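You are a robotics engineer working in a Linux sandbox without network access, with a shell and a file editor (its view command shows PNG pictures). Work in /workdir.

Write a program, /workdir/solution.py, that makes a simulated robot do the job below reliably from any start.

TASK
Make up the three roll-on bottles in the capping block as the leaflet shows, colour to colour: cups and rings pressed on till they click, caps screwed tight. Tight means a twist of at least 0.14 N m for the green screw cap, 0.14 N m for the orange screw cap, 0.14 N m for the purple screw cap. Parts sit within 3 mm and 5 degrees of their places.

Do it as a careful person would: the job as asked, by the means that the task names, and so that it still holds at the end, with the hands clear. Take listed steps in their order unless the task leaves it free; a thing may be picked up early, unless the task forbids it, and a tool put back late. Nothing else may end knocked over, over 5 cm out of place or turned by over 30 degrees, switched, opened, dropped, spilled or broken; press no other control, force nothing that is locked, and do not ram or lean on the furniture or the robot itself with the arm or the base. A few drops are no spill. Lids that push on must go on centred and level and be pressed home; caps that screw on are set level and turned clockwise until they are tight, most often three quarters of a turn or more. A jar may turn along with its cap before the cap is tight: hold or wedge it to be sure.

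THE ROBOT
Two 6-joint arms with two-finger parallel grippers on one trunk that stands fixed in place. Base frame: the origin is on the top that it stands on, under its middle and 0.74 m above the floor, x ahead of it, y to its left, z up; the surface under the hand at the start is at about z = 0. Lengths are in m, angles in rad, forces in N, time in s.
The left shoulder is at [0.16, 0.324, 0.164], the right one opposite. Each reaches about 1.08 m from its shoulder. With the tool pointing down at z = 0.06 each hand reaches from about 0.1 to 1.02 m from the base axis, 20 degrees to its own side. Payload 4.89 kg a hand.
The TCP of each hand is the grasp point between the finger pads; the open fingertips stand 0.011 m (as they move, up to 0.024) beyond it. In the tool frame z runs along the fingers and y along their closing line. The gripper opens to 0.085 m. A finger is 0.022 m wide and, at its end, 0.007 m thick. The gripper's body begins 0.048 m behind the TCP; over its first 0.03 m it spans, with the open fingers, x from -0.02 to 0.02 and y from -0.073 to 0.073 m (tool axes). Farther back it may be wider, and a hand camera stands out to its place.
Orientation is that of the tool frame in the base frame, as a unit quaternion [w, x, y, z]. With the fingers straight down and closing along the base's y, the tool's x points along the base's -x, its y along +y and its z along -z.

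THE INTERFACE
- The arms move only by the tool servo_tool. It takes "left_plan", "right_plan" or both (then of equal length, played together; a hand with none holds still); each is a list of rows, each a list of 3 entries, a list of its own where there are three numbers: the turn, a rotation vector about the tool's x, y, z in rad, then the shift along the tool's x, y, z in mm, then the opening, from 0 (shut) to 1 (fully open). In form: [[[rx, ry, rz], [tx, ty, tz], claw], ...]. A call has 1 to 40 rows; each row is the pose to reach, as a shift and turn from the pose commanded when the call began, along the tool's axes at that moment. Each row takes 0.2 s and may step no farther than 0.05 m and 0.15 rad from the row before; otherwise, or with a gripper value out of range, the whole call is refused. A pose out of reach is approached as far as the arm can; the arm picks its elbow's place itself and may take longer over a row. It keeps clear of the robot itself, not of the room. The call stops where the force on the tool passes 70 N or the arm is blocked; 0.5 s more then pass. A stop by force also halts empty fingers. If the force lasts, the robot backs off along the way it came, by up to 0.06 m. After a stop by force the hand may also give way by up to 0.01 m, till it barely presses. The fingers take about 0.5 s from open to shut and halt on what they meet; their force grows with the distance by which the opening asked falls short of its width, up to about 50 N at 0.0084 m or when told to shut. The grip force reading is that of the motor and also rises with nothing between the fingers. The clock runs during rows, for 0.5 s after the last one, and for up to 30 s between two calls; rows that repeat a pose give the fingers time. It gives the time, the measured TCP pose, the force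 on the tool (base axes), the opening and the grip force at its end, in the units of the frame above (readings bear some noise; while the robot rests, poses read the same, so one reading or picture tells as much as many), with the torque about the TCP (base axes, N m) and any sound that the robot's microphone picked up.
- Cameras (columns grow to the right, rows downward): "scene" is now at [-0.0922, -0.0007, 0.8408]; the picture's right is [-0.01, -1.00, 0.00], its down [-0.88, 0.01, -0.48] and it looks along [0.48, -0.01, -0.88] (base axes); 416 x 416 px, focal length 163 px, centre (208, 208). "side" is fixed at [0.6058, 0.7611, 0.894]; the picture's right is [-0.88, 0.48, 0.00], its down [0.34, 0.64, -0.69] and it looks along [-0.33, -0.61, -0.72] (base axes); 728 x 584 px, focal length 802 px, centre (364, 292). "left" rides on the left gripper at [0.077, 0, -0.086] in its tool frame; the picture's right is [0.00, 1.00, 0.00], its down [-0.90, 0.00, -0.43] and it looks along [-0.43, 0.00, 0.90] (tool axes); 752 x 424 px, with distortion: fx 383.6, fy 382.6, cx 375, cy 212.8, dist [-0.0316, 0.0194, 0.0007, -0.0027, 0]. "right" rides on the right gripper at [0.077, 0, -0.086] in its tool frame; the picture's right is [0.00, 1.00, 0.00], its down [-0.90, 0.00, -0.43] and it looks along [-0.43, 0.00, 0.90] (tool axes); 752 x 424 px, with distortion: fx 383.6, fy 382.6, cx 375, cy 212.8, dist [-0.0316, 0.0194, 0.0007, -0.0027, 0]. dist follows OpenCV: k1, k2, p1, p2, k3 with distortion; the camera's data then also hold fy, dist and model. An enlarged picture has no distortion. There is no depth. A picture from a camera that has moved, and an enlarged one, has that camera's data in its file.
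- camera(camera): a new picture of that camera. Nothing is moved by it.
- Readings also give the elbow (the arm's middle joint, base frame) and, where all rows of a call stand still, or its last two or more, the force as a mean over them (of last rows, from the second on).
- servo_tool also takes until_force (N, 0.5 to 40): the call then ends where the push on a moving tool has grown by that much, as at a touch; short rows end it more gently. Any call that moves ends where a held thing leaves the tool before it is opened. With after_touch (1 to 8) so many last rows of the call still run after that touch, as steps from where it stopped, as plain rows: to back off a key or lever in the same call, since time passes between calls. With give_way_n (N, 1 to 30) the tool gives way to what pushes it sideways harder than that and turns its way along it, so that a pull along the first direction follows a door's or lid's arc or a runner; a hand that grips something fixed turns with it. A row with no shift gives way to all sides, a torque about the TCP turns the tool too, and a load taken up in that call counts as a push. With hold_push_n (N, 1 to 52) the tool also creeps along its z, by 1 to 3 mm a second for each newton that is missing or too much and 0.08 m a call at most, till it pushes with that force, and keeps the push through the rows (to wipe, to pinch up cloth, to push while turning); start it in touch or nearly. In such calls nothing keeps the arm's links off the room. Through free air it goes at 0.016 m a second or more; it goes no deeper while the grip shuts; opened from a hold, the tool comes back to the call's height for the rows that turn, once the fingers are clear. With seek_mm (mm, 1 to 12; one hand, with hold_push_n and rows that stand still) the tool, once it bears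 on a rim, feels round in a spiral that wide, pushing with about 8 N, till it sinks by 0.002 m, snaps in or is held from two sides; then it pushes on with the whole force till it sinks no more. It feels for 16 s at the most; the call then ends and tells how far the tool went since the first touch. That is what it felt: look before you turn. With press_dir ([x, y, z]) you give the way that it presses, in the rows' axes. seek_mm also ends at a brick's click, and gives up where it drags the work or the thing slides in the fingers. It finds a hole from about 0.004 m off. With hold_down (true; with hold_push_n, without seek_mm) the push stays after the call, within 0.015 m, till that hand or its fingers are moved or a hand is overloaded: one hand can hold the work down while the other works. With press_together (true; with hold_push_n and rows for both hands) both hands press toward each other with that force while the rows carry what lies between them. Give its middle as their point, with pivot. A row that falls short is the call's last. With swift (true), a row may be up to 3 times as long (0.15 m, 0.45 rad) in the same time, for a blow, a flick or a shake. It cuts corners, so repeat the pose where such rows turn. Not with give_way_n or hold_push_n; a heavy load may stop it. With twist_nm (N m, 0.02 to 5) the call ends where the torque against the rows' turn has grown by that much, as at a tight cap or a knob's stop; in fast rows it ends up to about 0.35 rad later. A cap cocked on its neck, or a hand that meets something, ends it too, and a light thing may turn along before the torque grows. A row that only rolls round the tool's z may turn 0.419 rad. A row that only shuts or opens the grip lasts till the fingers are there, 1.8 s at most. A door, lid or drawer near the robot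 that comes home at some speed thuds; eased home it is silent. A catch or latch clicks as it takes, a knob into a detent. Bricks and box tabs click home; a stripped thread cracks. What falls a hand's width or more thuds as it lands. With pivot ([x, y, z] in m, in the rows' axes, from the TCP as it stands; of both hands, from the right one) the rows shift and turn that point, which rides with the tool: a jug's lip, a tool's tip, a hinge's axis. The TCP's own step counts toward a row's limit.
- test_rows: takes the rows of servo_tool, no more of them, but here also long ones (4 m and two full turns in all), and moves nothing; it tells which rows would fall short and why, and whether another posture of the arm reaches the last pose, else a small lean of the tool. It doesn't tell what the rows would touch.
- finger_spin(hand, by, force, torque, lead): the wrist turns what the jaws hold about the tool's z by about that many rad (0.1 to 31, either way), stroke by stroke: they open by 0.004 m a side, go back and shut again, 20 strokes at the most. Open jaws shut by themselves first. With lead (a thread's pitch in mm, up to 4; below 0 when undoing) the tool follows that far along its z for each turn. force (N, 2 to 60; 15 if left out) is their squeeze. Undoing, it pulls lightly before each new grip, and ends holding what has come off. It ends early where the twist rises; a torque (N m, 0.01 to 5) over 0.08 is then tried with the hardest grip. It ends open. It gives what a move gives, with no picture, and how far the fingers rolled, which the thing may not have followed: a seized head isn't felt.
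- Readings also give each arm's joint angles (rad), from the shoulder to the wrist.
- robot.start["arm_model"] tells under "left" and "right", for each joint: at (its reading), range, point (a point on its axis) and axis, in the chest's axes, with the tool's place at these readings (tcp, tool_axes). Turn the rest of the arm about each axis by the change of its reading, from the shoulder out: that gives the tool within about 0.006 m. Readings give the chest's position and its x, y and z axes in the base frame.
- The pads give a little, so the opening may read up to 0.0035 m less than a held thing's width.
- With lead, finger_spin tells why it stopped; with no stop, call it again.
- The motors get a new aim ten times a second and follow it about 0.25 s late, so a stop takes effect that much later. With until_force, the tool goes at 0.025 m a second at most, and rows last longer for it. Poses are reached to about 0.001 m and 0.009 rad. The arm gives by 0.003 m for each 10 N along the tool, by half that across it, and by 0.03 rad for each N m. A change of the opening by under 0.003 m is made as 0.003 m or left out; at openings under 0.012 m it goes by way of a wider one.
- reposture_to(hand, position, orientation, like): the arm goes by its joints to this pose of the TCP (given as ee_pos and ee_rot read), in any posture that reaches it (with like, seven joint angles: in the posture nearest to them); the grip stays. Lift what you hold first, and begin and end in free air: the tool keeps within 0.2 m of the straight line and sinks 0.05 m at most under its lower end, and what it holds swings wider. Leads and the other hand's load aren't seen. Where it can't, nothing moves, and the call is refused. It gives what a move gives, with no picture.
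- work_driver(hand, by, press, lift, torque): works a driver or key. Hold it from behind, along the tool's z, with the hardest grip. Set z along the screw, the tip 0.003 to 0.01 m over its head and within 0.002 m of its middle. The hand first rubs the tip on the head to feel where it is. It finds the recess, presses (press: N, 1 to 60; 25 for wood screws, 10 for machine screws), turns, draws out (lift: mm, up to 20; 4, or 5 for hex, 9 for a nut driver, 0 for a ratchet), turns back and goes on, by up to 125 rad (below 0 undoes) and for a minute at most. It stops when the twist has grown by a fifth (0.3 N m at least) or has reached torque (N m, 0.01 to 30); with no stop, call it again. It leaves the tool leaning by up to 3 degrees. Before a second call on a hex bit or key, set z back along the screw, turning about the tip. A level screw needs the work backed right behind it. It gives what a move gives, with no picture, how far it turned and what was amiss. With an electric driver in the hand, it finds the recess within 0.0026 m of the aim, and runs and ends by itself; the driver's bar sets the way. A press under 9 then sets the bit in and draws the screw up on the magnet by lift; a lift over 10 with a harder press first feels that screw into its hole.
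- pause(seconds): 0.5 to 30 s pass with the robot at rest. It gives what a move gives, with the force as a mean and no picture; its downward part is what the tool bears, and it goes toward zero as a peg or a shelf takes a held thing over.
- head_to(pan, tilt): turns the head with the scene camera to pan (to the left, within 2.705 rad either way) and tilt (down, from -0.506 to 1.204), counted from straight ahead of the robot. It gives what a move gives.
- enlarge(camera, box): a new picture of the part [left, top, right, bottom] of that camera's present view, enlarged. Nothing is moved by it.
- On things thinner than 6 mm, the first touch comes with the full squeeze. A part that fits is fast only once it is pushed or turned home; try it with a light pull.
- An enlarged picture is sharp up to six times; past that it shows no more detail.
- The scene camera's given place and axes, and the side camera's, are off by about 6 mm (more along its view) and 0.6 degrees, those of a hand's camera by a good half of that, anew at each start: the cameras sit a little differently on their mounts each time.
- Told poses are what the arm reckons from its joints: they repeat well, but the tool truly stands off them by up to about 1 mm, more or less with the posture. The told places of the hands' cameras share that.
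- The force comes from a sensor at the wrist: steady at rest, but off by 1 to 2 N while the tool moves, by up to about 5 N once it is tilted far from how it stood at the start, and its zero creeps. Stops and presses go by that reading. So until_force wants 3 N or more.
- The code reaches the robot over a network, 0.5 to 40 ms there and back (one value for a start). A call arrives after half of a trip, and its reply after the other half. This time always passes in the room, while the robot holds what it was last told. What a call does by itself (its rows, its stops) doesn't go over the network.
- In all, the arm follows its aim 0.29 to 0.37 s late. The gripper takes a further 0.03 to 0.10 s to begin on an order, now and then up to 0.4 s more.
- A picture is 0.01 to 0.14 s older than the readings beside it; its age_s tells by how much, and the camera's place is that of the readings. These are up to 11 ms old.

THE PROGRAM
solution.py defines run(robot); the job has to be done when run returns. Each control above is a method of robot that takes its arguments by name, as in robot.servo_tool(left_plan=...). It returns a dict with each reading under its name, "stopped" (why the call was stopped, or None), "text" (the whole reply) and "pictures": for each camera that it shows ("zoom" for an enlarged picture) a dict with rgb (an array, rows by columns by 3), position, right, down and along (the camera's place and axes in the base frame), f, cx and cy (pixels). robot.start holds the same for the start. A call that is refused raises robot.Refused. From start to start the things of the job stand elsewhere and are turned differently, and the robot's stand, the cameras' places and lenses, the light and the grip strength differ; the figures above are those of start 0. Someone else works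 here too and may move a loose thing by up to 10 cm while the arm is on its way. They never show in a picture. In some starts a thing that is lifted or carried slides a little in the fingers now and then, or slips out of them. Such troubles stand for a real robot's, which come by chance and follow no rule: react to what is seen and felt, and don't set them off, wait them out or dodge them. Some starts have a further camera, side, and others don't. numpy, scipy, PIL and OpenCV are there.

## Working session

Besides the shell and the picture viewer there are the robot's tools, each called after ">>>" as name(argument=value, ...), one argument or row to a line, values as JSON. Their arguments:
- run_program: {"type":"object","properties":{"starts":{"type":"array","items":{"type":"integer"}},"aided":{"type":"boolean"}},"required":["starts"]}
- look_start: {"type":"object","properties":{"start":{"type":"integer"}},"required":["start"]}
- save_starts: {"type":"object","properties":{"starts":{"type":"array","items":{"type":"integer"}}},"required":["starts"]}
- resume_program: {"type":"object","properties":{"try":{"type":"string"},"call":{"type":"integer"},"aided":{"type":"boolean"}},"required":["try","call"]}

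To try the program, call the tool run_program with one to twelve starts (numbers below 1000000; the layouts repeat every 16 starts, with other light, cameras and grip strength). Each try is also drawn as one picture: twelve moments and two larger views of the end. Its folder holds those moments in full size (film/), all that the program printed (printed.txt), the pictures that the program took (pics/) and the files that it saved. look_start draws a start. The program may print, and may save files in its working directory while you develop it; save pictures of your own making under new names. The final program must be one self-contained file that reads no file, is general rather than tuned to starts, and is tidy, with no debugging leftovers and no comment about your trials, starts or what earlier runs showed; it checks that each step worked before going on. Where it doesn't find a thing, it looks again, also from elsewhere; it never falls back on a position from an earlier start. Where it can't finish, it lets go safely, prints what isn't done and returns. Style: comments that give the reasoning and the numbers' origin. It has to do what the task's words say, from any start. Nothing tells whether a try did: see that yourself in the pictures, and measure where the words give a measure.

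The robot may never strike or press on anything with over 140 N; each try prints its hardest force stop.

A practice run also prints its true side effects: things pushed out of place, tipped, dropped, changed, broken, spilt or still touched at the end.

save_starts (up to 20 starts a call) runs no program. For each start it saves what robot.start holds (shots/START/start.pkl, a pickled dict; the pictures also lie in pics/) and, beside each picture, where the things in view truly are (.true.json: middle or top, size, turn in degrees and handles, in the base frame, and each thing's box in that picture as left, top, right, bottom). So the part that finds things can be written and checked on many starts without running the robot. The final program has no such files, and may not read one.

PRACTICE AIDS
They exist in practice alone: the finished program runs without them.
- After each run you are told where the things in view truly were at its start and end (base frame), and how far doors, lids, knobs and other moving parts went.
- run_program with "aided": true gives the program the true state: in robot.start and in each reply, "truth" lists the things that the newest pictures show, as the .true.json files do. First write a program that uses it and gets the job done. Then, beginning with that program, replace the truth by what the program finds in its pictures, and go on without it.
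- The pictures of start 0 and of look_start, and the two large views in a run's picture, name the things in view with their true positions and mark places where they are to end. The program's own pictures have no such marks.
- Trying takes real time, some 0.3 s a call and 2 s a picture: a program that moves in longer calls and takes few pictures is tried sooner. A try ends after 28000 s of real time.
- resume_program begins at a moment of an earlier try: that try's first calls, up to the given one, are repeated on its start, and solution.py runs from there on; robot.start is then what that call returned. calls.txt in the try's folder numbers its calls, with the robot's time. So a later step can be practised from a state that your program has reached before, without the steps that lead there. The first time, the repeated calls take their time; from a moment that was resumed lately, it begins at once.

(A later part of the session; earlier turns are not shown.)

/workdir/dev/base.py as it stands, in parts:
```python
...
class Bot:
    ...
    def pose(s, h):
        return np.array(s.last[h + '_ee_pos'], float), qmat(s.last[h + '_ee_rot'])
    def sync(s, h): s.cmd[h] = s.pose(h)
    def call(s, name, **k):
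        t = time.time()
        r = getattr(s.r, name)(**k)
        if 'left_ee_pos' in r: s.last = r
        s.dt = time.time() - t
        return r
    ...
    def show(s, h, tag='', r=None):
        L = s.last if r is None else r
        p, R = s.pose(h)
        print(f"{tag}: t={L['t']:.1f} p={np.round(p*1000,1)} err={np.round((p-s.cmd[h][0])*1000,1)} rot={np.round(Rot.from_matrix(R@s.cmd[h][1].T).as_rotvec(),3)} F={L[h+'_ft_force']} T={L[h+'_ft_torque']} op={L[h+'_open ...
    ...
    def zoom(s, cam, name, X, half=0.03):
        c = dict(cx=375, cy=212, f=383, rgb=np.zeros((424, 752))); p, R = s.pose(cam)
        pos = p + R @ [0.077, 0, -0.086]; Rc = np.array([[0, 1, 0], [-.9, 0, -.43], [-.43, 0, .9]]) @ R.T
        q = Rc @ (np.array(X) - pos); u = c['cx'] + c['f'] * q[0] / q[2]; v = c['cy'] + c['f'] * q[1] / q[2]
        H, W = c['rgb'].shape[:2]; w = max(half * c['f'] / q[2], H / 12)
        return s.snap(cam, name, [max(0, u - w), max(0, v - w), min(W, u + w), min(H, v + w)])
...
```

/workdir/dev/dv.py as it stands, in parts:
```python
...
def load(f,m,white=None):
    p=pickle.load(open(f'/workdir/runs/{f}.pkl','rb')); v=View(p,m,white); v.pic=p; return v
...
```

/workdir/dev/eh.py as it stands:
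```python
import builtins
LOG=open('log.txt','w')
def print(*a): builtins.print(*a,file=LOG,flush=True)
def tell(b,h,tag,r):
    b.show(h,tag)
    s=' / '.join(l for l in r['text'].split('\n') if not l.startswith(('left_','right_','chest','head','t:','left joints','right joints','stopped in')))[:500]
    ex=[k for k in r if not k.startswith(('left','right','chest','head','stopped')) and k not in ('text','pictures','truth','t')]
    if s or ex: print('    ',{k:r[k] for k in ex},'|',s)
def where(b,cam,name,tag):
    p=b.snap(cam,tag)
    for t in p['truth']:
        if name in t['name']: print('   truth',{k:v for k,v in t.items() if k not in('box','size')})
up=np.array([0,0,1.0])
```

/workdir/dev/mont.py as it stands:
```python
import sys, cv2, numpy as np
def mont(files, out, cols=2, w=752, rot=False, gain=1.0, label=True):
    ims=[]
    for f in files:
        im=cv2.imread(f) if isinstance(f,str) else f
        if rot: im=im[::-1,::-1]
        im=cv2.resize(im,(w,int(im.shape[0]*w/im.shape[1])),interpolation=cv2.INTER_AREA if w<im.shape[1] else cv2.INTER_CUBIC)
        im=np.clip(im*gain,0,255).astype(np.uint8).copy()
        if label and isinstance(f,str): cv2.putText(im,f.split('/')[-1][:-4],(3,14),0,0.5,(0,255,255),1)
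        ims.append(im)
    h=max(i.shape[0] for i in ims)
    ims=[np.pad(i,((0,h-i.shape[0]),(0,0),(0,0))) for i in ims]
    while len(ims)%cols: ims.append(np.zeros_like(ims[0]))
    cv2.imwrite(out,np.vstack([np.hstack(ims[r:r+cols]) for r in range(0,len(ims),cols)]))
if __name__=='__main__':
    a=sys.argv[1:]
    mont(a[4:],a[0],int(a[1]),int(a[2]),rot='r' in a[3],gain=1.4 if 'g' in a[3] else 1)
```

```bash
cd /workdir; tail -3 runs/012_start0/calls.txt; cat > dev/e8.py <<'E'
def run(robot):
    b = Bot(robot); h='right'; cl=0.033/0.085
    b.show(h,'start')
    if abs(b.pose(h)[0][2]-0.124)>0.003: return
    def back():
        b.call('servo_tool',right_plan=[[[0,0,0],[0,0,-1],0.55]]*3)
        b.call('servo_tool',right_plan=[[[0,0,-0.4*(k+1)],[0,0,0],0.55] for k in range(10)])
        b.call('servo_tool',right_plan=[[[0,0,0],[0,0,0],cl]]*4)
    back()
    tot=0; n=0
    for i in range(30):
        a=0.3 if n==0 else 0.1
        r=b.call('servo_tool',right_plan=[[[0,0,a/2],[0,0,0],cl],[[0,0,a],[0,0,0],cl],[[0,0,a],[0,0,0],cl]],hold_push_n=4); tot+=a
        b.sync(h); L=b.last; R=b.pose(h)[1]
        print(f"{tot:.1f} t={L['t']} p={L[h+'_ee_pos']} yaw={np.degrees(np.arctan2(-R[1,0],-R[0,0])):.1f} F={L[h+'_ft_force']} T={L[h+'_ft_torque']} op={L[h+'_opening']} g={L[h+'_grasp_force']} {L['stopped']} {L.get('heard')}")
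        if abs(L[h+'_ft_torque'][2])>0.06: n+=1
        if i%3==2 or n: where(b,h,'purple scr',f'cap{i}')
        if n==8:
            cl=0.029/0.085; b.call('servo_tool',right_plan=[[[0,0,0],[0,0,0],cl]]*4)
        if n>=14: break
        if any('reach' in k for k in L): back()
    b.call('servo_tool',right_plan=[[[0,0,0],[0,0,-1],0.55]]*3)
    b.call('servo_tool',right_plan=[[[0,0,0],[0,0,-40],0.55]]*3); where(b,h,'purple','end'); b.zoom(h,'end_z',[0.345,-0.128,0.09],0.045)
E
cat dev/base.py dev/eh.py dev/e8.py > solution.py
```

```text
123 166.5 s camera
124 167.7 s servo_tool
125 169.0 s servo_tool
```

>>> resume_program(
  try="012_start0",
  call=125,
  aided=true,
)

```text
start 0: the program crashed; ended at 169 s after 0 calls; force stops 0; side effects: rollon cap2 is still touched; picture: runs/013_start0/film.png
truly, at the start (base frame, m): green roll-on bottle middle [0.419, 0.235, 0.048], turned -92.0 degrees; roller ball middle [0.266, 0.348, 0.022], turned 170.0 degrees; orange roll-on bottle middle [0.405, 0.152, 0.048], turned -111.0 degrees; roller ball middle [0.252, 0.264, 0.022], turned 170.0 degrees; purple roll-on bottle middle [0.434, 0.319, 0.048], turned -96.0 degrees; roller ball middle [0.237, 0.181, 0.022], turned 170.0 degrees; green ball cup middle [0.321, 0.166, 0.018], turned -100.0 degrees; green snap ring middle [0.309, -0.415, 0.014], turned -88.0 degrees; green screw cap middle [0.416, -0.327, 0.03], turned -88.0 degrees; orange ball cup middle [0.35, 0.334, 0.018], turned -100.0 degrees; orange snap ring middle [0.303, -0.245, 0.014], turned -88.0 degrees; orange screw cap middle [0.418, -0.412, 0.03], turned -88.0 degrees; purple ball cup middle [0.336, 0.25, 0.018], turned -100.0 degrees; purple snap ring middle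 [0.306, -0.33, 0.014], turned -88.0 degrees; purple screw cap middle [0.413, -0.242, 0.03], turned -88.0 degrees; leaflet middle [0.607, 0.042, 0.133], turned -91.0 degrees
truly, at the end (base frame, m): green roll-on bottle middle [0.419, 0.235, 0.048], turned -92.0 degrees; roller ball middle [0.266, 0.348, 0.022], turned 170.0 degrees; orange roll-on bottle middle [0.405, 0.151, 0.048], turned -111.0 degrees; roller ball middle [0.345, -0.128, 0.105], turned 166.0 degrees; purple roll-on bottle middle [0.345, -0.128, 0.054], turned -100.0 degrees; roller ball middle [0.238, 0.18, 0.022], turned 170.0 degrees; green ball cup middle [0.321, 0.166, 0.018], turned -100.0 degrees; green snap ring middle [0.309, -0.415, 0.014], turned -88.0 degrees; green screw cap middle [0.416, -0.327, 0.03], turned -88.0 degrees; orange ball cup middle [0.35, 0.333, 0.018], turned -100.0 degrees; orange snap ring middle [0.303, -0.245, 0.014], turned -88.0 degrees; orange screw cap middle [0.418, -0.412, 0.03], turned -88.0 degrees; purple ball cup middle [0.345, -0.128, 0.095], turned -109.0 degrees; purple snap ring middle [0.345, -0.128, 0.105], turned -101.0 degrees; purple screw cap middle [0.345, -0.128, 0.104], turned -100.0 degrees; capping block middle [0.345, -0.05, 0.018], turned -90.0 degrees
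Traceback (most recent call last):
  File "solution.py", line 84, in run
    b.show(h,'start')
    ~~~~~~^^^^^^^^^^^
  File "solution.py", line 52, in show
    print(f"{tag}: t={L['t']:.1f} p={np.round(p*1000,1)} err={np.round((p-s.cmd[h][0])*1000,1)} rot={np.round(Rot.from_matrix(R@s.cmd[h][1].T).as_rotvec(),3)} F={L[h+'_ft_force']} T={L[h+'_ft_torque']} op={L[h+'_opening']} g={L[h+'_grasp_force']} stop={L['stopped']} dt={s.dt:.1f}")
                                                                                                                                                                                                                                                                               ^^^^
AttributeError: 'Bot' object has no attribute 'dt'
```

```bash
cd /workdir; sed -i 's/s.n = 0$/s.n = 0; s.dt = 0/' dev/base.py; cat dev/base.py dev/eh.py dev/e8.py > solution.py
```

```text
(no output)
```

>>> resume_program(
  try="012_start0",
  call=125,
  aided=true,
)

```text
start 0: the program ran to its end; ended at 208 s after 48 calls; force stops 0; side effects: none; picture: runs/014_start0/film.png
truly, at the start (base frame, m): green roll-on bottle middle [0.419, 0.235, 0.048], turned -92.0 degrees; roller ball middle [0.266, 0.348, 0.022], turned 170.0 degrees; orange roll-on bottle middle [0.405, 0.152, 0.048], turned -111.0 degrees; roller ball middle [0.252, 0.264, 0.022], turned 170.0 degrees; purple roll-on bottle middle [0.434, 0.319, 0.048], turned -96.0 degrees; roller ball middle [0.237, 0.181, 0.022], turned 170.0 degrees; green ball cup middle [0.321, 0.166, 0.018], turned -100.0 degrees; green snap ring middle [0.309, -0.415, 0.014], turned -88.0 degrees; green screw cap middle [0.416, -0.327, 0.03], turned -88.0 degrees; orange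 ball cup middle [0.35, 0.334, 0.018], turned -100.0 degrees; orange snap ring middle [0.303, -0.245, 0.014], turned -88.0 degrees; orange screw cap middle [0.418, -0.412, 0.03], turned -88.0 degrees; purple ball cup middle [0.336, 0.25, 0.018], turned -100.0 degrees; purple snap ring middle [0.306, -0.33, 0.014], turned -88.0 degrees; purple screw cap middle [0.413, -0.242, 0.03], turned -88.0 degrees; leaflet middle [0.607, 0.042, 0.133], turned -91.0 degrees
truly, at the end (base frame, m): green roll-on bottle middle [0.419, 0.235, 0.048], turned -92.0 degrees; roller ball middle [0.266, 0.348, 0.022], turned 170.0 degrees; orange roll-on bottle middle [0.405, 0.151, 0.048], turned -111.0 degrees; purple roll-on bottle middle [0.345, -0.128, 0.054], turned -100.0 degrees; green ball cup middle [0.321, 0.166, 0.018], turned -100.0 degrees; green snap ring middle [0.309, -0.415, 0.014], turned -88.0 degrees; green screw cap middle [0.416, -0.327, 0.03], turned -88.0 degrees; orange ball cup middle [0.35, 0.333, 0.018], turned -100.0 degrees; orange snap ring middle [0.303, -0.245, 0.014], turned -88.0 degrees; orange screw cap middle [0.418, -0.412, 0.03], turned -88.0 degrees; purple screw cap middle [0.345, -0.128, 0.102], turned 68.0 degrees; capping block middle [0.345, -0.05, 0.018], turned -90.0 degrees; parts board middle [0.336, 0.249, 0.007], turned -100.0 degrees; parts board middle [0.366, -0.328, 0.004], turned -88.0 degrees; leaflet middle [0.607, 0.042, 0.133], turned -91.0 degrees
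```

```bash
cd /workdir; cut -c1-200 runs/014_start0/log.txt | sed "s/'name': 'purple screw cap', //"
```

```text
start: t=169.0 p=[ 345.1 -127.8  124.1] err=[0. 0. 0.] rot=[0. 0. 0.] F=[1.7, -0.8, 5.4] T=[-0.02, 0.03, 0.02] op=0.0359 g=18.9 stop=None dt=0.0
0.3 t=175.9 p=[0.345, -0.1276, 0.1231] yaw=114.1 F=[-0.5, 0.0, 5.3] T=[-0.11, 0.09, 0.02] op=0.0355 g=18.7 None None
0.6 t=177.1 p=[0.3451, -0.1275, 0.1229] yaw=96.9 F=[-0.3, -0.1, 6.0] T=[-0.09, 0.13, -0.02] op=0.0355 g=18.9 None None
0.9 t=178.3 p=[0.345, -0.1274, 0.1229] yaw=79.8 F=[0.2, 0.2, 3.0] T=[-0.07, 0.1, 0.03] op=0.0355 g=18.3 None None
   truth {'centre': [0.345, -0.128, 0.103], 'yaw': -152.0, 'tilt': 0, 'foot_top_z': [0.081, 0.125]}
1.2 t=179.6 p=[0.3448, -0.1274, 0.1227] yaw=62.7 F=[1.6, -0.4, 5.0] T=[-0.04, 0.04, 0.01] op=0.0355 g=18.6 None None
1.5 t=180.9 p=[0.3447, -0.1273, 0.1226] yaw=45.3 F=[1.9, 0.2, 2.9] T=[-0.06, 0.03, 0.02] op=0.0355 g=18.4 None None
1.8 t=182.1 p=[0.345, -0.1274, 0.1224] yaw=28.0 F=[1.8, -0.1, 2.8] T=[-0.04, -0.04, 0.03] op=0.0355 g=18.5 None None
   truth {'centre': [0.344, -0.128, 0.103], 'yaw': 156.0, 'tilt': 0, 'foot_top_z': [0.081, 0.125]}
2.1 t=183.4 p=[0.3448, -0.1274, 0.1223] yaw=10.9 F=[2.0, 0.1, 3.3] T=[-0.04, -0.01, 0.04] op=0.0355 g=18.8 None None
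2.4 t=184.6 p=[0.3449, -0.1274, 0.1221] yaw=-6.0 F=[2.0, 0.1, 3.1] T=[-0.05, -0.02, 0.02] op=0.0355 g=19.0 None None
2.7 t=185.8 p=[0.3449, -0.1274, 0.122] yaw=-23.3 F=[1.6, 0.2, 2.9] T=[-0.07, -0.12, 0.01] op=0.0355 g=18.4 None None
   truth {'centre': [0.344, -0.128, 0.102], 'yaw': 105.0, 'tilt': 0, 'foot_top_z': [0.08, 0.124]}
3.0 t=187.1 p=[0.3455, -0.1276, 0.1219] yaw=-40.5 F=[0.8, -0.5, 5.6] T=[-0.06, 0.16, 0.1] op=0.0355 g=18.8 None None
   truth {'centre': [0.345, -0.128, 0.102], 'yaw': 88.0, 'tilt': 0, 'foot_top_z': [0.08, 0.124]}
3.1 t=188.4 p=[0.3454, -0.1277, 0.1218] yaw=-46.1 F=[2.8, -0.2, 2.9] T=[-0.02, -0.06, 0.16] op=0.0355 g=18.0 None None
   truth {'centre': [0.345, -0.128, 0.102], 'yaw': 82.0, 'tilt': 0, 'foot_top_z': [0.08, 0.124]}
3.2 t=189.6 p=[0.3452, -0.1277, 0.1218] yaw=-52.0 F=[2.7, -0.1, 3.3] T=[-0.06, 0.01, 0.22] op=0.0355 g=18.8 None None
   truth {'centre': [0.345, -0.128, 0.102], 'yaw': 76.0, 'tilt': 0, 'foot_top_z': [0.08, 0.124]}
3.3 t=190.9 p=[0.3452, -0.1278, 0.1217] yaw=-57.1 F=[2.7, -0.3, 3.1] T=[-0.02, -0.02, 0.25] op=0.0355 g=18.4 None None
   truth {'centre': [0.345, -0.128, 0.102], 'yaw': 71.0, 'tilt': 0, 'foot_top_z': [0.08, 0.124]}
3.4 t=192.2 p=[0.3451, -0.1274, 0.1215] yaw=-63.0 F=[2.0, 0.6, 5.3] T=[-0.03, 0.06, 0.26] op=0.0359 g=19.1 None None
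   truth {'centre': [0.345, -0.128, 0.102], 'yaw': 68.0, 'tilt': 0, 'foot_top_z': [0.08, 0.124]}
3.5 t=193.5 p=[0.345, -0.1275, 0.1211] yaw=-69.1 F=[0.8, 2.1, 3.0] T=[-0.01, 0.06, 0.19] op=0.0359 g=19.6 None None
   truth {'centre': [0.345, -0.128, 0.102], 'yaw': 68.0, 'tilt': 0, 'foot_top_z': [0.08, 0.124]}
3.6 t=194.7 p=[0.345, -0.1273, 0.1207] yaw=-74.7 F=[0.7, 0.9, 3.2] T=[-0.07, 0.06, 0.12] op=0.0355 g=17.9 None None
   truth {'centre': [0.345, -0.128, 0.102], 'yaw': 68.0, 'tilt': 0, 'foot_top_z': [0.08, 0.124]}
3.7 t=196.0 p=[0.3451, -0.1281, 0.1207] yaw=-80.0 F=[2.7, 0.0, 3.4] T=[-0.12, -0.01, 0.31] op=0.0355 g=17.8 None None
   truth {'centre': [0.344, -0.128, 0.102], 'yaw': 68.0, 'tilt': 0, 'foot_top_z': [0.08, 0.124]}
3.8 t=198.9 p=[0.3453, -0.1277, 0.1204] yaw=-85.5 F=[1.7, 1.0, 3.1] T=[-0.08, 0.12, 0.42] op=0.0359 g=29.7 None None
   truth {'centre': [0.345, -0.128, 0.102], 'yaw': 67.0, 'tilt': 0, 'foot_top_z': [0.08, 0.124]}
3.9 t=200.2 p=[0.345, -0.1271, 0.12] yaw=-91.6 F=[1.5, 1.0, 3.2] T=[-0.08, 0.06, 0.29] op=0.0359 g=30.3 None None
   truth {'centre': [0.345, -0.128, 0.102], 'yaw': 68.0, 'tilt': 0, 'foot_top_z': [0.08, 0.124]}
4.0 t=201.4 p=[0.3451, -0.127, 0.1197] yaw=-97.4 F=[1.3, 0.9, 2.9] T=[-0.09, 0.05, 0.25] op=0.0355 g=28.8 None None
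   truth {'centre': [0.345, -0.128, 0.102], 'yaw': 68.0, 'tilt': 0, 'foot_top_z': [0.08, 0.124]}
4.1 t=202.7 p=[0.3448, -0.127, 0.1197] yaw=-102.5 F=[3.7, 1.6, 4.0] T=[-0.01, -0.04, 0.55] op=0.0355 g=28.4 None None
   truth {'centre': [0.344, -0.128, 0.102], 'yaw': 67.0, 'tilt': 0, 'foot_top_z': [0.08, 0.124]}
4.2 t=204.0 p=[0.3452, -0.1271, 0.1194] yaw=-108.7 F=[3.7, 0.5, 2.9] T=[-0.07, -0.01, 0.42] op=0.0359 g=30.7 None None
   truth {'centre': [0.344, -0.128, 0.102], 'yaw': 68.0, 'tilt': 0, 'foot_top_z': [0.08, 0.124]}
4.3 t=205.3 p=[0.3453, -0.1276, 0.1191] yaw=-114.4 F=[2.2, 0.9, 3.3] T=[-0.07, 0.13, 0.29] op=0.0359 g=30.8 None None
   truth {'centre': [0.345, -0.128, 0.102], 'yaw': 68.0, 'tilt': 0, 'foot_top_z': [0.08, 0.124]}
   truth {'name': 'purple roll-on bottle', 'centre': [0.345, -0.128, 0.054], 'yaw': -100.0, 'tilt': 0, 'foot_top_z': [0.014, 0.094]}
   truth {'centre': [0.345, -0.128, 0.102], 'yaw': 68.0, 'tilt': 0, 'foot_top_z': [0.08, 0.124]}
```

View /workdir/runs/014_start0/film.png

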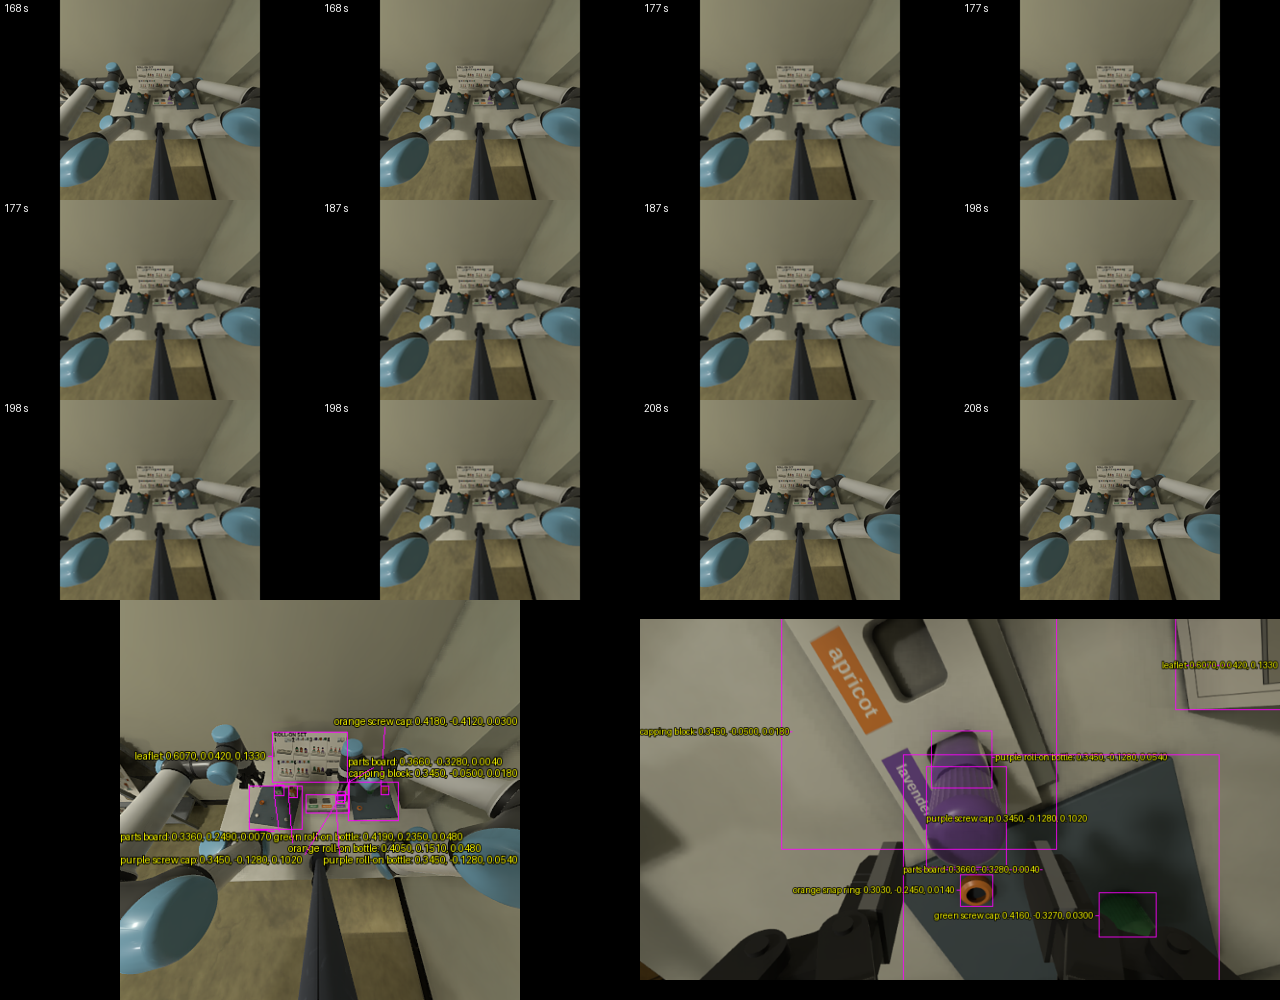

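```bash
cd /workdir
ls runs/005_start0 runs/006_start1; cat dev/e3.py dev/e4.py; python3 dev/mont.py view/a.png 2 752 n runs/006_start{1,10}/survey_{left,right}.png runs/006_start3/{survey_left,block}.png; python3 - <<'E'
import json,glob,pickle,numpy as np
for s in range(16):
    T={}
    for f in glob.glob(f'/workdir/shots/{s}/pics/*true.json'):
        d=json.load(open(f))
        for t in (d if isinstance(d,list) else d.get('things',d)): T[t['name']+str(t['centre'])]=t
    g=lambda k:sorted([tuple(t['centre'][:2]) for t in T.values() if k in t['name']],key=lambda c:c[1])
    print(s,'blk',g('capping'),'caps',g('screw cap'),'rings',g('ring'),'leaf',g('leaflet'))
st=pickle.load(open('/workdir/shots/0/start.pkl','rb'))
print(st['arm_model']['right'])
E
```

```text
runs/005_start0:
cal_left_0.pkl
cal_left_0.png
cal_left_1.pkl
cal_left_1.png
cal_left_2.pkl
cal_left_2.png
cal_left_3.pkl
cal_left_3.png
cal_left_4.pkl
cal_left_4.png
cal_left_5.pkl
cal_left_5.png
cal_left_6.pkl
cal_left_6.png
cal_right_0.pkl
cal_right_0.png
cal_right_1.pkl
cal_right_1.png
cal_right_2.pkl
cal_right_2.png
cal_right_3.pkl
cal_right_3.png
cal_right_4.pkl
cal_right_4.png
cal_right_5.pkl
cal_right_5.png
cal_right_6.pkl
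cal_right_6.png
calls.txt
cap_at.pkl
cap_at.png
cap_held.pkl
cap_held.png
cap_over.pkl
cap_over.png
cap_side.pkl
cap_side.png
cap_under.pkl
cap_under.png
film
film.png
pics
printed.txt
ring_at.pkl
ring_at.png
ring_held.pkl
ring_held.png
ring_over.pkl
ring_over.png
ring_side.pkl
ring_side.png
ring_under.pkl
ring_under.png
solution.py
survey_left.pkl
survey_left.png
survey_right.pkl
survey_right.png

runs/006_start1:
block.pkl
block.png
calls.txt
film
film.png
log.txt
pics
printed.txt
solution.py
survey_left.pkl
survey_left.png
survey_right.pkl
survey_right.png
def run(robot):
    b = Bot(robot)
    T = {t['name']: t for t in robot.start['truth']}
    for h, park in (('right', [0.33, -0.33, 0.25]), ('left', [0.33, 0.3, 0.25])):
        b.go(h, [0.33, -0.05, 0.25], DOWN, hold=1); b.snap(h, f'cal_{h}_0')
        for i, (x, y, z, a) in enumerate(((0.33, -0.05, 0.13, 0), (0.33, -0.05, 0.13, 1.4), (0.33, -0.05, 0.13, -1.4), (0.345, 0.025, 0.10, 0), (0.345, -0.125, 0.10, 0), (0.345, -0.05, 0.10, 0))):
            b.go(h, [x, y, z], rz(a) @ DOWN, hold=1); b.show(h, 'cal'); b.snap(h, f'cal_{h}_{i+1}')
        b.go(h, [0.33, -0.05, 0.25], DOWN)
        b.go(h, park, DOWN, hold=1); b.snap(h, f'survey_{h}')
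    R = rz(-np.pi / 2) @ ry(-1.0) @ DOWN
    b.go('left', [0.33, 0.11, 0.25], R); b.go('left', [0.33, 0.11, 0.17], R); b.show('left', 'tilt')
    for name, z, w in (('orange snap ring', 0.034, 29), ('orange screw cap', 0.055, 36)):
        c = T[name]['centre']; nm = name.split()[-1]
        b.go('right', [c[0], c[1], 0.12], DOWN, 0.65, hold=1)
        b.snap('right', nm + '_over')
        b.go('right', [c[0], c[1], z], DOWN, step=0.02, hold=1); b.show('right', 'at')
        b.snap('right', nm + '_at')
        b.go('right', [c[0], c[1], z], DOWN, (w - 3) / 85, hold=3); b.show('right', 'grip')
        b.go('right', [c[0], c[1], 0.2], DOWN)
        b.go('right', [0.33, -0.05, 0.2], DOWN, hold=1)
        b.snap('right', nm + '_held')
        b.go('right', [0.33, -0.05, 0.175], rz(np.pi / 2) @ DOWN, hold=1); b.show('right', 'show')
        b.zoom('left', nm + '_side', [0.33, -0.05, 0.15], 0.025 if nm == 'ring' else 0.04)
        b.go('right', [0.33, -0.05, 0.2], DOWN)
        b.go('right', [0.33, -0.05, 0.175], rx(0.7) @ DOWN, hold=1); b.show('right', 'show')
        b.zoom('left', nm + '_under', b.pose('right')[0] + b.pose('right')[1][:, 2] * 0.025, 0.025 if nm == 'ring' else 0.04)
        b.go('right', [0.33, -0.05, 0.2], DOWN)
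        b.go('right', [c[0], c[1], 0.2], DOWN)
        b.go('right', [c[0], c[1], z + 0.001], DOWN)
        b.go('right', [c[0], c[1], z + 0.001], DOWN, 0.65, hold=2)
        b.go('right', [c[0], c[1], 0.15], DOWN)
import builtins
LOG = open('log.txt', 'w')
def print(*a): builtins.print(*a, file=LOG, flush=True)
def run(robot):
    b = Bot(robot)
    TT = robot.start['truth']
    T = {t['name']: t for t in TT}
    b.go('left', [0.32, 0.27, 0.28], DOWN, hold=1); b.snap('left', 'survey_left')
    for t in TT:
        if 'ball' in t['name'] or 'bottle' in t['name']:
            c = np.array(t['centre']); out = []
            u = c[:2] - [0.06, 0.42]; az = np.arctan2(u[1], u[0])
            for yaw, lean in ((0, 0), (az + 1.57, 0), (az, 0.25), (az, 0.5)) if 'roller' in t['name'] else ((0, 0),):
                R = rz(yaw) @ ry(lean) @ DOWN
                p0, R0 = b.cmd['left']
                plan = [[Rot.from_matrix(R0.T @ R).as_rotvec().tolist(), (R0.T @ (p - p0) * 1000).tolist(), 0.5] for p in (c + [0, 0, 0.12], c + [0, 0, 0.02])]
                try: out.append(robot.test_rows(left_plan=plan)['text'][:400])
                except robot.Refused as e: out.append('REF ' + str(e))
            print(t['name'], c, round(float(np.linalg.norm(u)), 3), *out)
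    b.go('right', [0.34, -0.03, 0.25], DOWN, hold=1); b.snap('right', 'block')
    b.go('right', [0.34, -0.28, 0.25], DOWN, hold=1); b.snap('right', 'survey_right')
    R = rz(-np.pi / 2) @ ry(-1.0) @ DOWN
    b.go('right', [0.40, -0.30, 0.2], R, 0.05)
    b.go('right', [0.40, -0.46, 0.2], R, hold=1); b.show('right', 'pre')
    b.go('right', [0.40, -0.62, 0.2], R, step=0.004, until_force=3); b.show('right', 'wall')
    print('WALL', b.pose('right')[0][1] - 0.0245 * np.sin(1) - 0.011 * np.cos(1) + 0.002)
    b.go('right', [0.40, -0.30, 0.2], R)
    b.go('right', [0.34, -0.1, 0.25], DOWN, 0.65)
    if abs(T['purple screw cap']['centre'][1] + 0.242) < 0.0005:
        R = rz(-np.pi / 2) @ ry(-1.0) @ DOWN
        b.go('left', [0.33, 0.11, 0.25], R); b.go('left', [0.33, 0.11, 0.17], R)
        c = T['purple screw cap']['centre']; nm = 'cap'; z = 0.055
        b.go('right', [c[0], c[1], 0.12], DOWN, 0.65, hold=1)
        b.snap('right', nm + '_over')
        b.zoom('right', nm + '_overz', c, 0.04)
        b.go('right', [c[0], c[1], z], DOWN, step=0.02, hold=1)
        b.snap('right', nm + '_at')
        b.go('right', [c[0], c[1], z], DOWN, 33 / 85, hold=3); b.show('right', 'grip')
        b.go('right', [c[0], c[1], 0.2], DOWN)
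        b.go('right', [0.33, -0.05, 0.2], DOWN, hold=1)
        b.snap('right', nm + '_held')
        b.go('right', [0.33, -0.05, 0.175], rz(np.pi / 2) @ DOWN, hold=1); b.show('right', 'show')
        b.zoom('left', nm + '_side', [0.33, -0.05, 0.15], 0.03)
        b.go('right', [0.33, -0.05, 0.2], DOWN)
        b.go('right', [0.33, -0.05, 0.175], rx(0.7) @ DOWN, hold=1); b.show('right', 'show')
        b.zoom('left', nm + '_under', b.pose('right')[0] + b.pose('right')[1][:, 2] * 0.035, 0.035)
        b.go('right', [0.33, -0.05, 0.2], DOWN)
        b.go('right', [c[0], c[1], 0.2], DOWN)
        b.go('right', [c[0], c[1], z + 0.001], DOWN)
        b.go('right', [c[0], c[1], z + 0.001], DOWN, 0.65, hold=2)
        b.go('right', [c[0], c[1], 0.15], DOWN)
0 blk [] caps [(0.418, -0.412), (0.416, -0.327), (0.413, -0.242)] rings [(0.309, -0.415), (0.306, -0.33), (0.303, -0.245)] leaf [(0.607, 0.042)]
1 blk [] caps [(0.412, -0.432), (0.411, -0.347), (0.41, -0.262)] rings [(0.302, -0.433), (0.301, -0.348), (0.3, -0.263)] leaf [(0.605, 0.095)]
2 blk [] caps [(0.464, -0.431), (0.46, -0.346), (0.457, -0.261)] rings [(0.354, -0.435), (0.35, -0.35), (0.347, -0.265)] leaf [(0.589, 0.017)]
3 blk [] caps [(0.389, -0.383), (0.378, -0.299), (0.366, -0.215)] rings [(0.28, -0.398), (0.269, -0.314), (0.257, -0.23)] leaf [(0.586, 0.202)]
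4 blk [] caps [(0.39, -0.364), (0.384, -0.279), (0.377, -0.194)] rings [(0.281, -0.372), (0.274, -0.287), (0.268, -0.203)] leaf [(0.604, 0.022)]
5 blk [] caps [(0.48, -0.417), (0.482, -0.332), (0.484, -0.247)] rings [(0.37, -0.415), (0.372, -0.33), (0.374, -0.245)] leaf [(0.597, 0.075)]
6 blk [(0.345, -0.05)] caps [(0.413, -0.425), (0.419, -0.34), (0.424, -0.255)] rings [(0.303, -0.418), (0.309, -0.333), (0.315, -0.248)] leaf []
7 blk [] caps [(0.437, -0.422), (0.43, -0.337), (0.422, -0.252)] rings [(0.328, -0.431), (0.32, -0.347), (0.313, -0.262)] leaf [(0.61, 0.025)]
8 blk [(0.345, -0.05)] caps [(0.393, -0.421), (0.394, -0.336), (0.395, -0.251)] rings [(0.283, -0.42), (0.284, -0.335), (0.285, -0.25)] leaf [(0.59, 0.125)]
9 blk [] caps [(0.412, -0.435), (0.418, -0.35), (0.423, -0.265)] rings [(0.302, -0.428), (0.308, -0.343), (0.314, -0.258)] leaf [(0.608, 0.034)]
10 blk [] caps [(0.39, -0.462), (0.385, -0.377), (0.38, -0.293)] rings [(0.28, -0.468), (0.275, -0.383), (0.27, -0.299)] leaf [(0.609, 0.004)]
11 blk [] caps [(0.401, -0.411), (0.402, -0.326), (0.403, -0.241)] rings [(0.291, -0.41), (0.292, -0.325), (0.293, -0.24)] leaf [(0.608, 0.02)]
12 blk [] caps [(0.469, -0.428), (0.463, -0.344), (0.457, -0.259)] rings [(0.36, -0.437), (0.353, -0.352), (0.347, -0.267)] leaf [(0.608, 0.032)]
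13 blk [] caps [(0.446, -0.429), (0.44, -0.344), (0.433, -0.259)] rings [(0.336, -0.437), (0.33, -0.352), (0.324, -0.267)] leaf [(0.61, 0.025)]
14 blk [] caps [(0.455, -0.427), (0.455, -0.342), (0.456, -0.257)] rings [(0.345, -0.426), (0.345, -0.341), (0.346, -0.256)] leaf [(0.608, 0.068)]
15 blk [] caps [(0.396, -0.432), (0.4, -0.347), (0.405, -0.262)] rings [(0.286, -0.426), (0.291, -0.341), (0.295, -0.256)] leaf [(0.605, 0.028)]
{'at': [0.64787, 0.30299, 0.0, 1.37864, 1.68354, 1.57237, 0.64368], 'range': [[-2.96706, 2.96706], [-1.65806, 1.95477], [0.0, 0.0], [0.03491, 2.86234], [-1.15192, 4.76475], [-2.96706, 2.96706], [-3.05433, 3.05433]], 'point': [[0.06, -0.42, 0.0], [-0.0233, -0.31, 0.0], [-0.0233, -0.31, 0.0], [0.1569, -0.3379, 0.4057], [0.4675, -0.1028, 0.3624], [0.3909, -0.0015, 0.3624], [0.4709, 0.0588, 0.2626]], 'axis': [[0.0, 0.0, 1.0], [-0.6035, 0.7974, 0.0], [0.0, 0.0, 0.0], [-0.6035, 0.7974, 0.0], [0.6035, -0.7974, 0.0], [-0.7974, -0.6035, -0.0021], [0.0026, 0.0, -1.0]], 'slides': [False, False, False, False, False, False, False], 'tcp': [0.4712, 0.0588, 0.1205], 'tool_axes': [[-1.0, -0.0042, -0.0026], [-0.0042, 1.0, 0.0], [0.0026, 0.0, -1.0]]}
```

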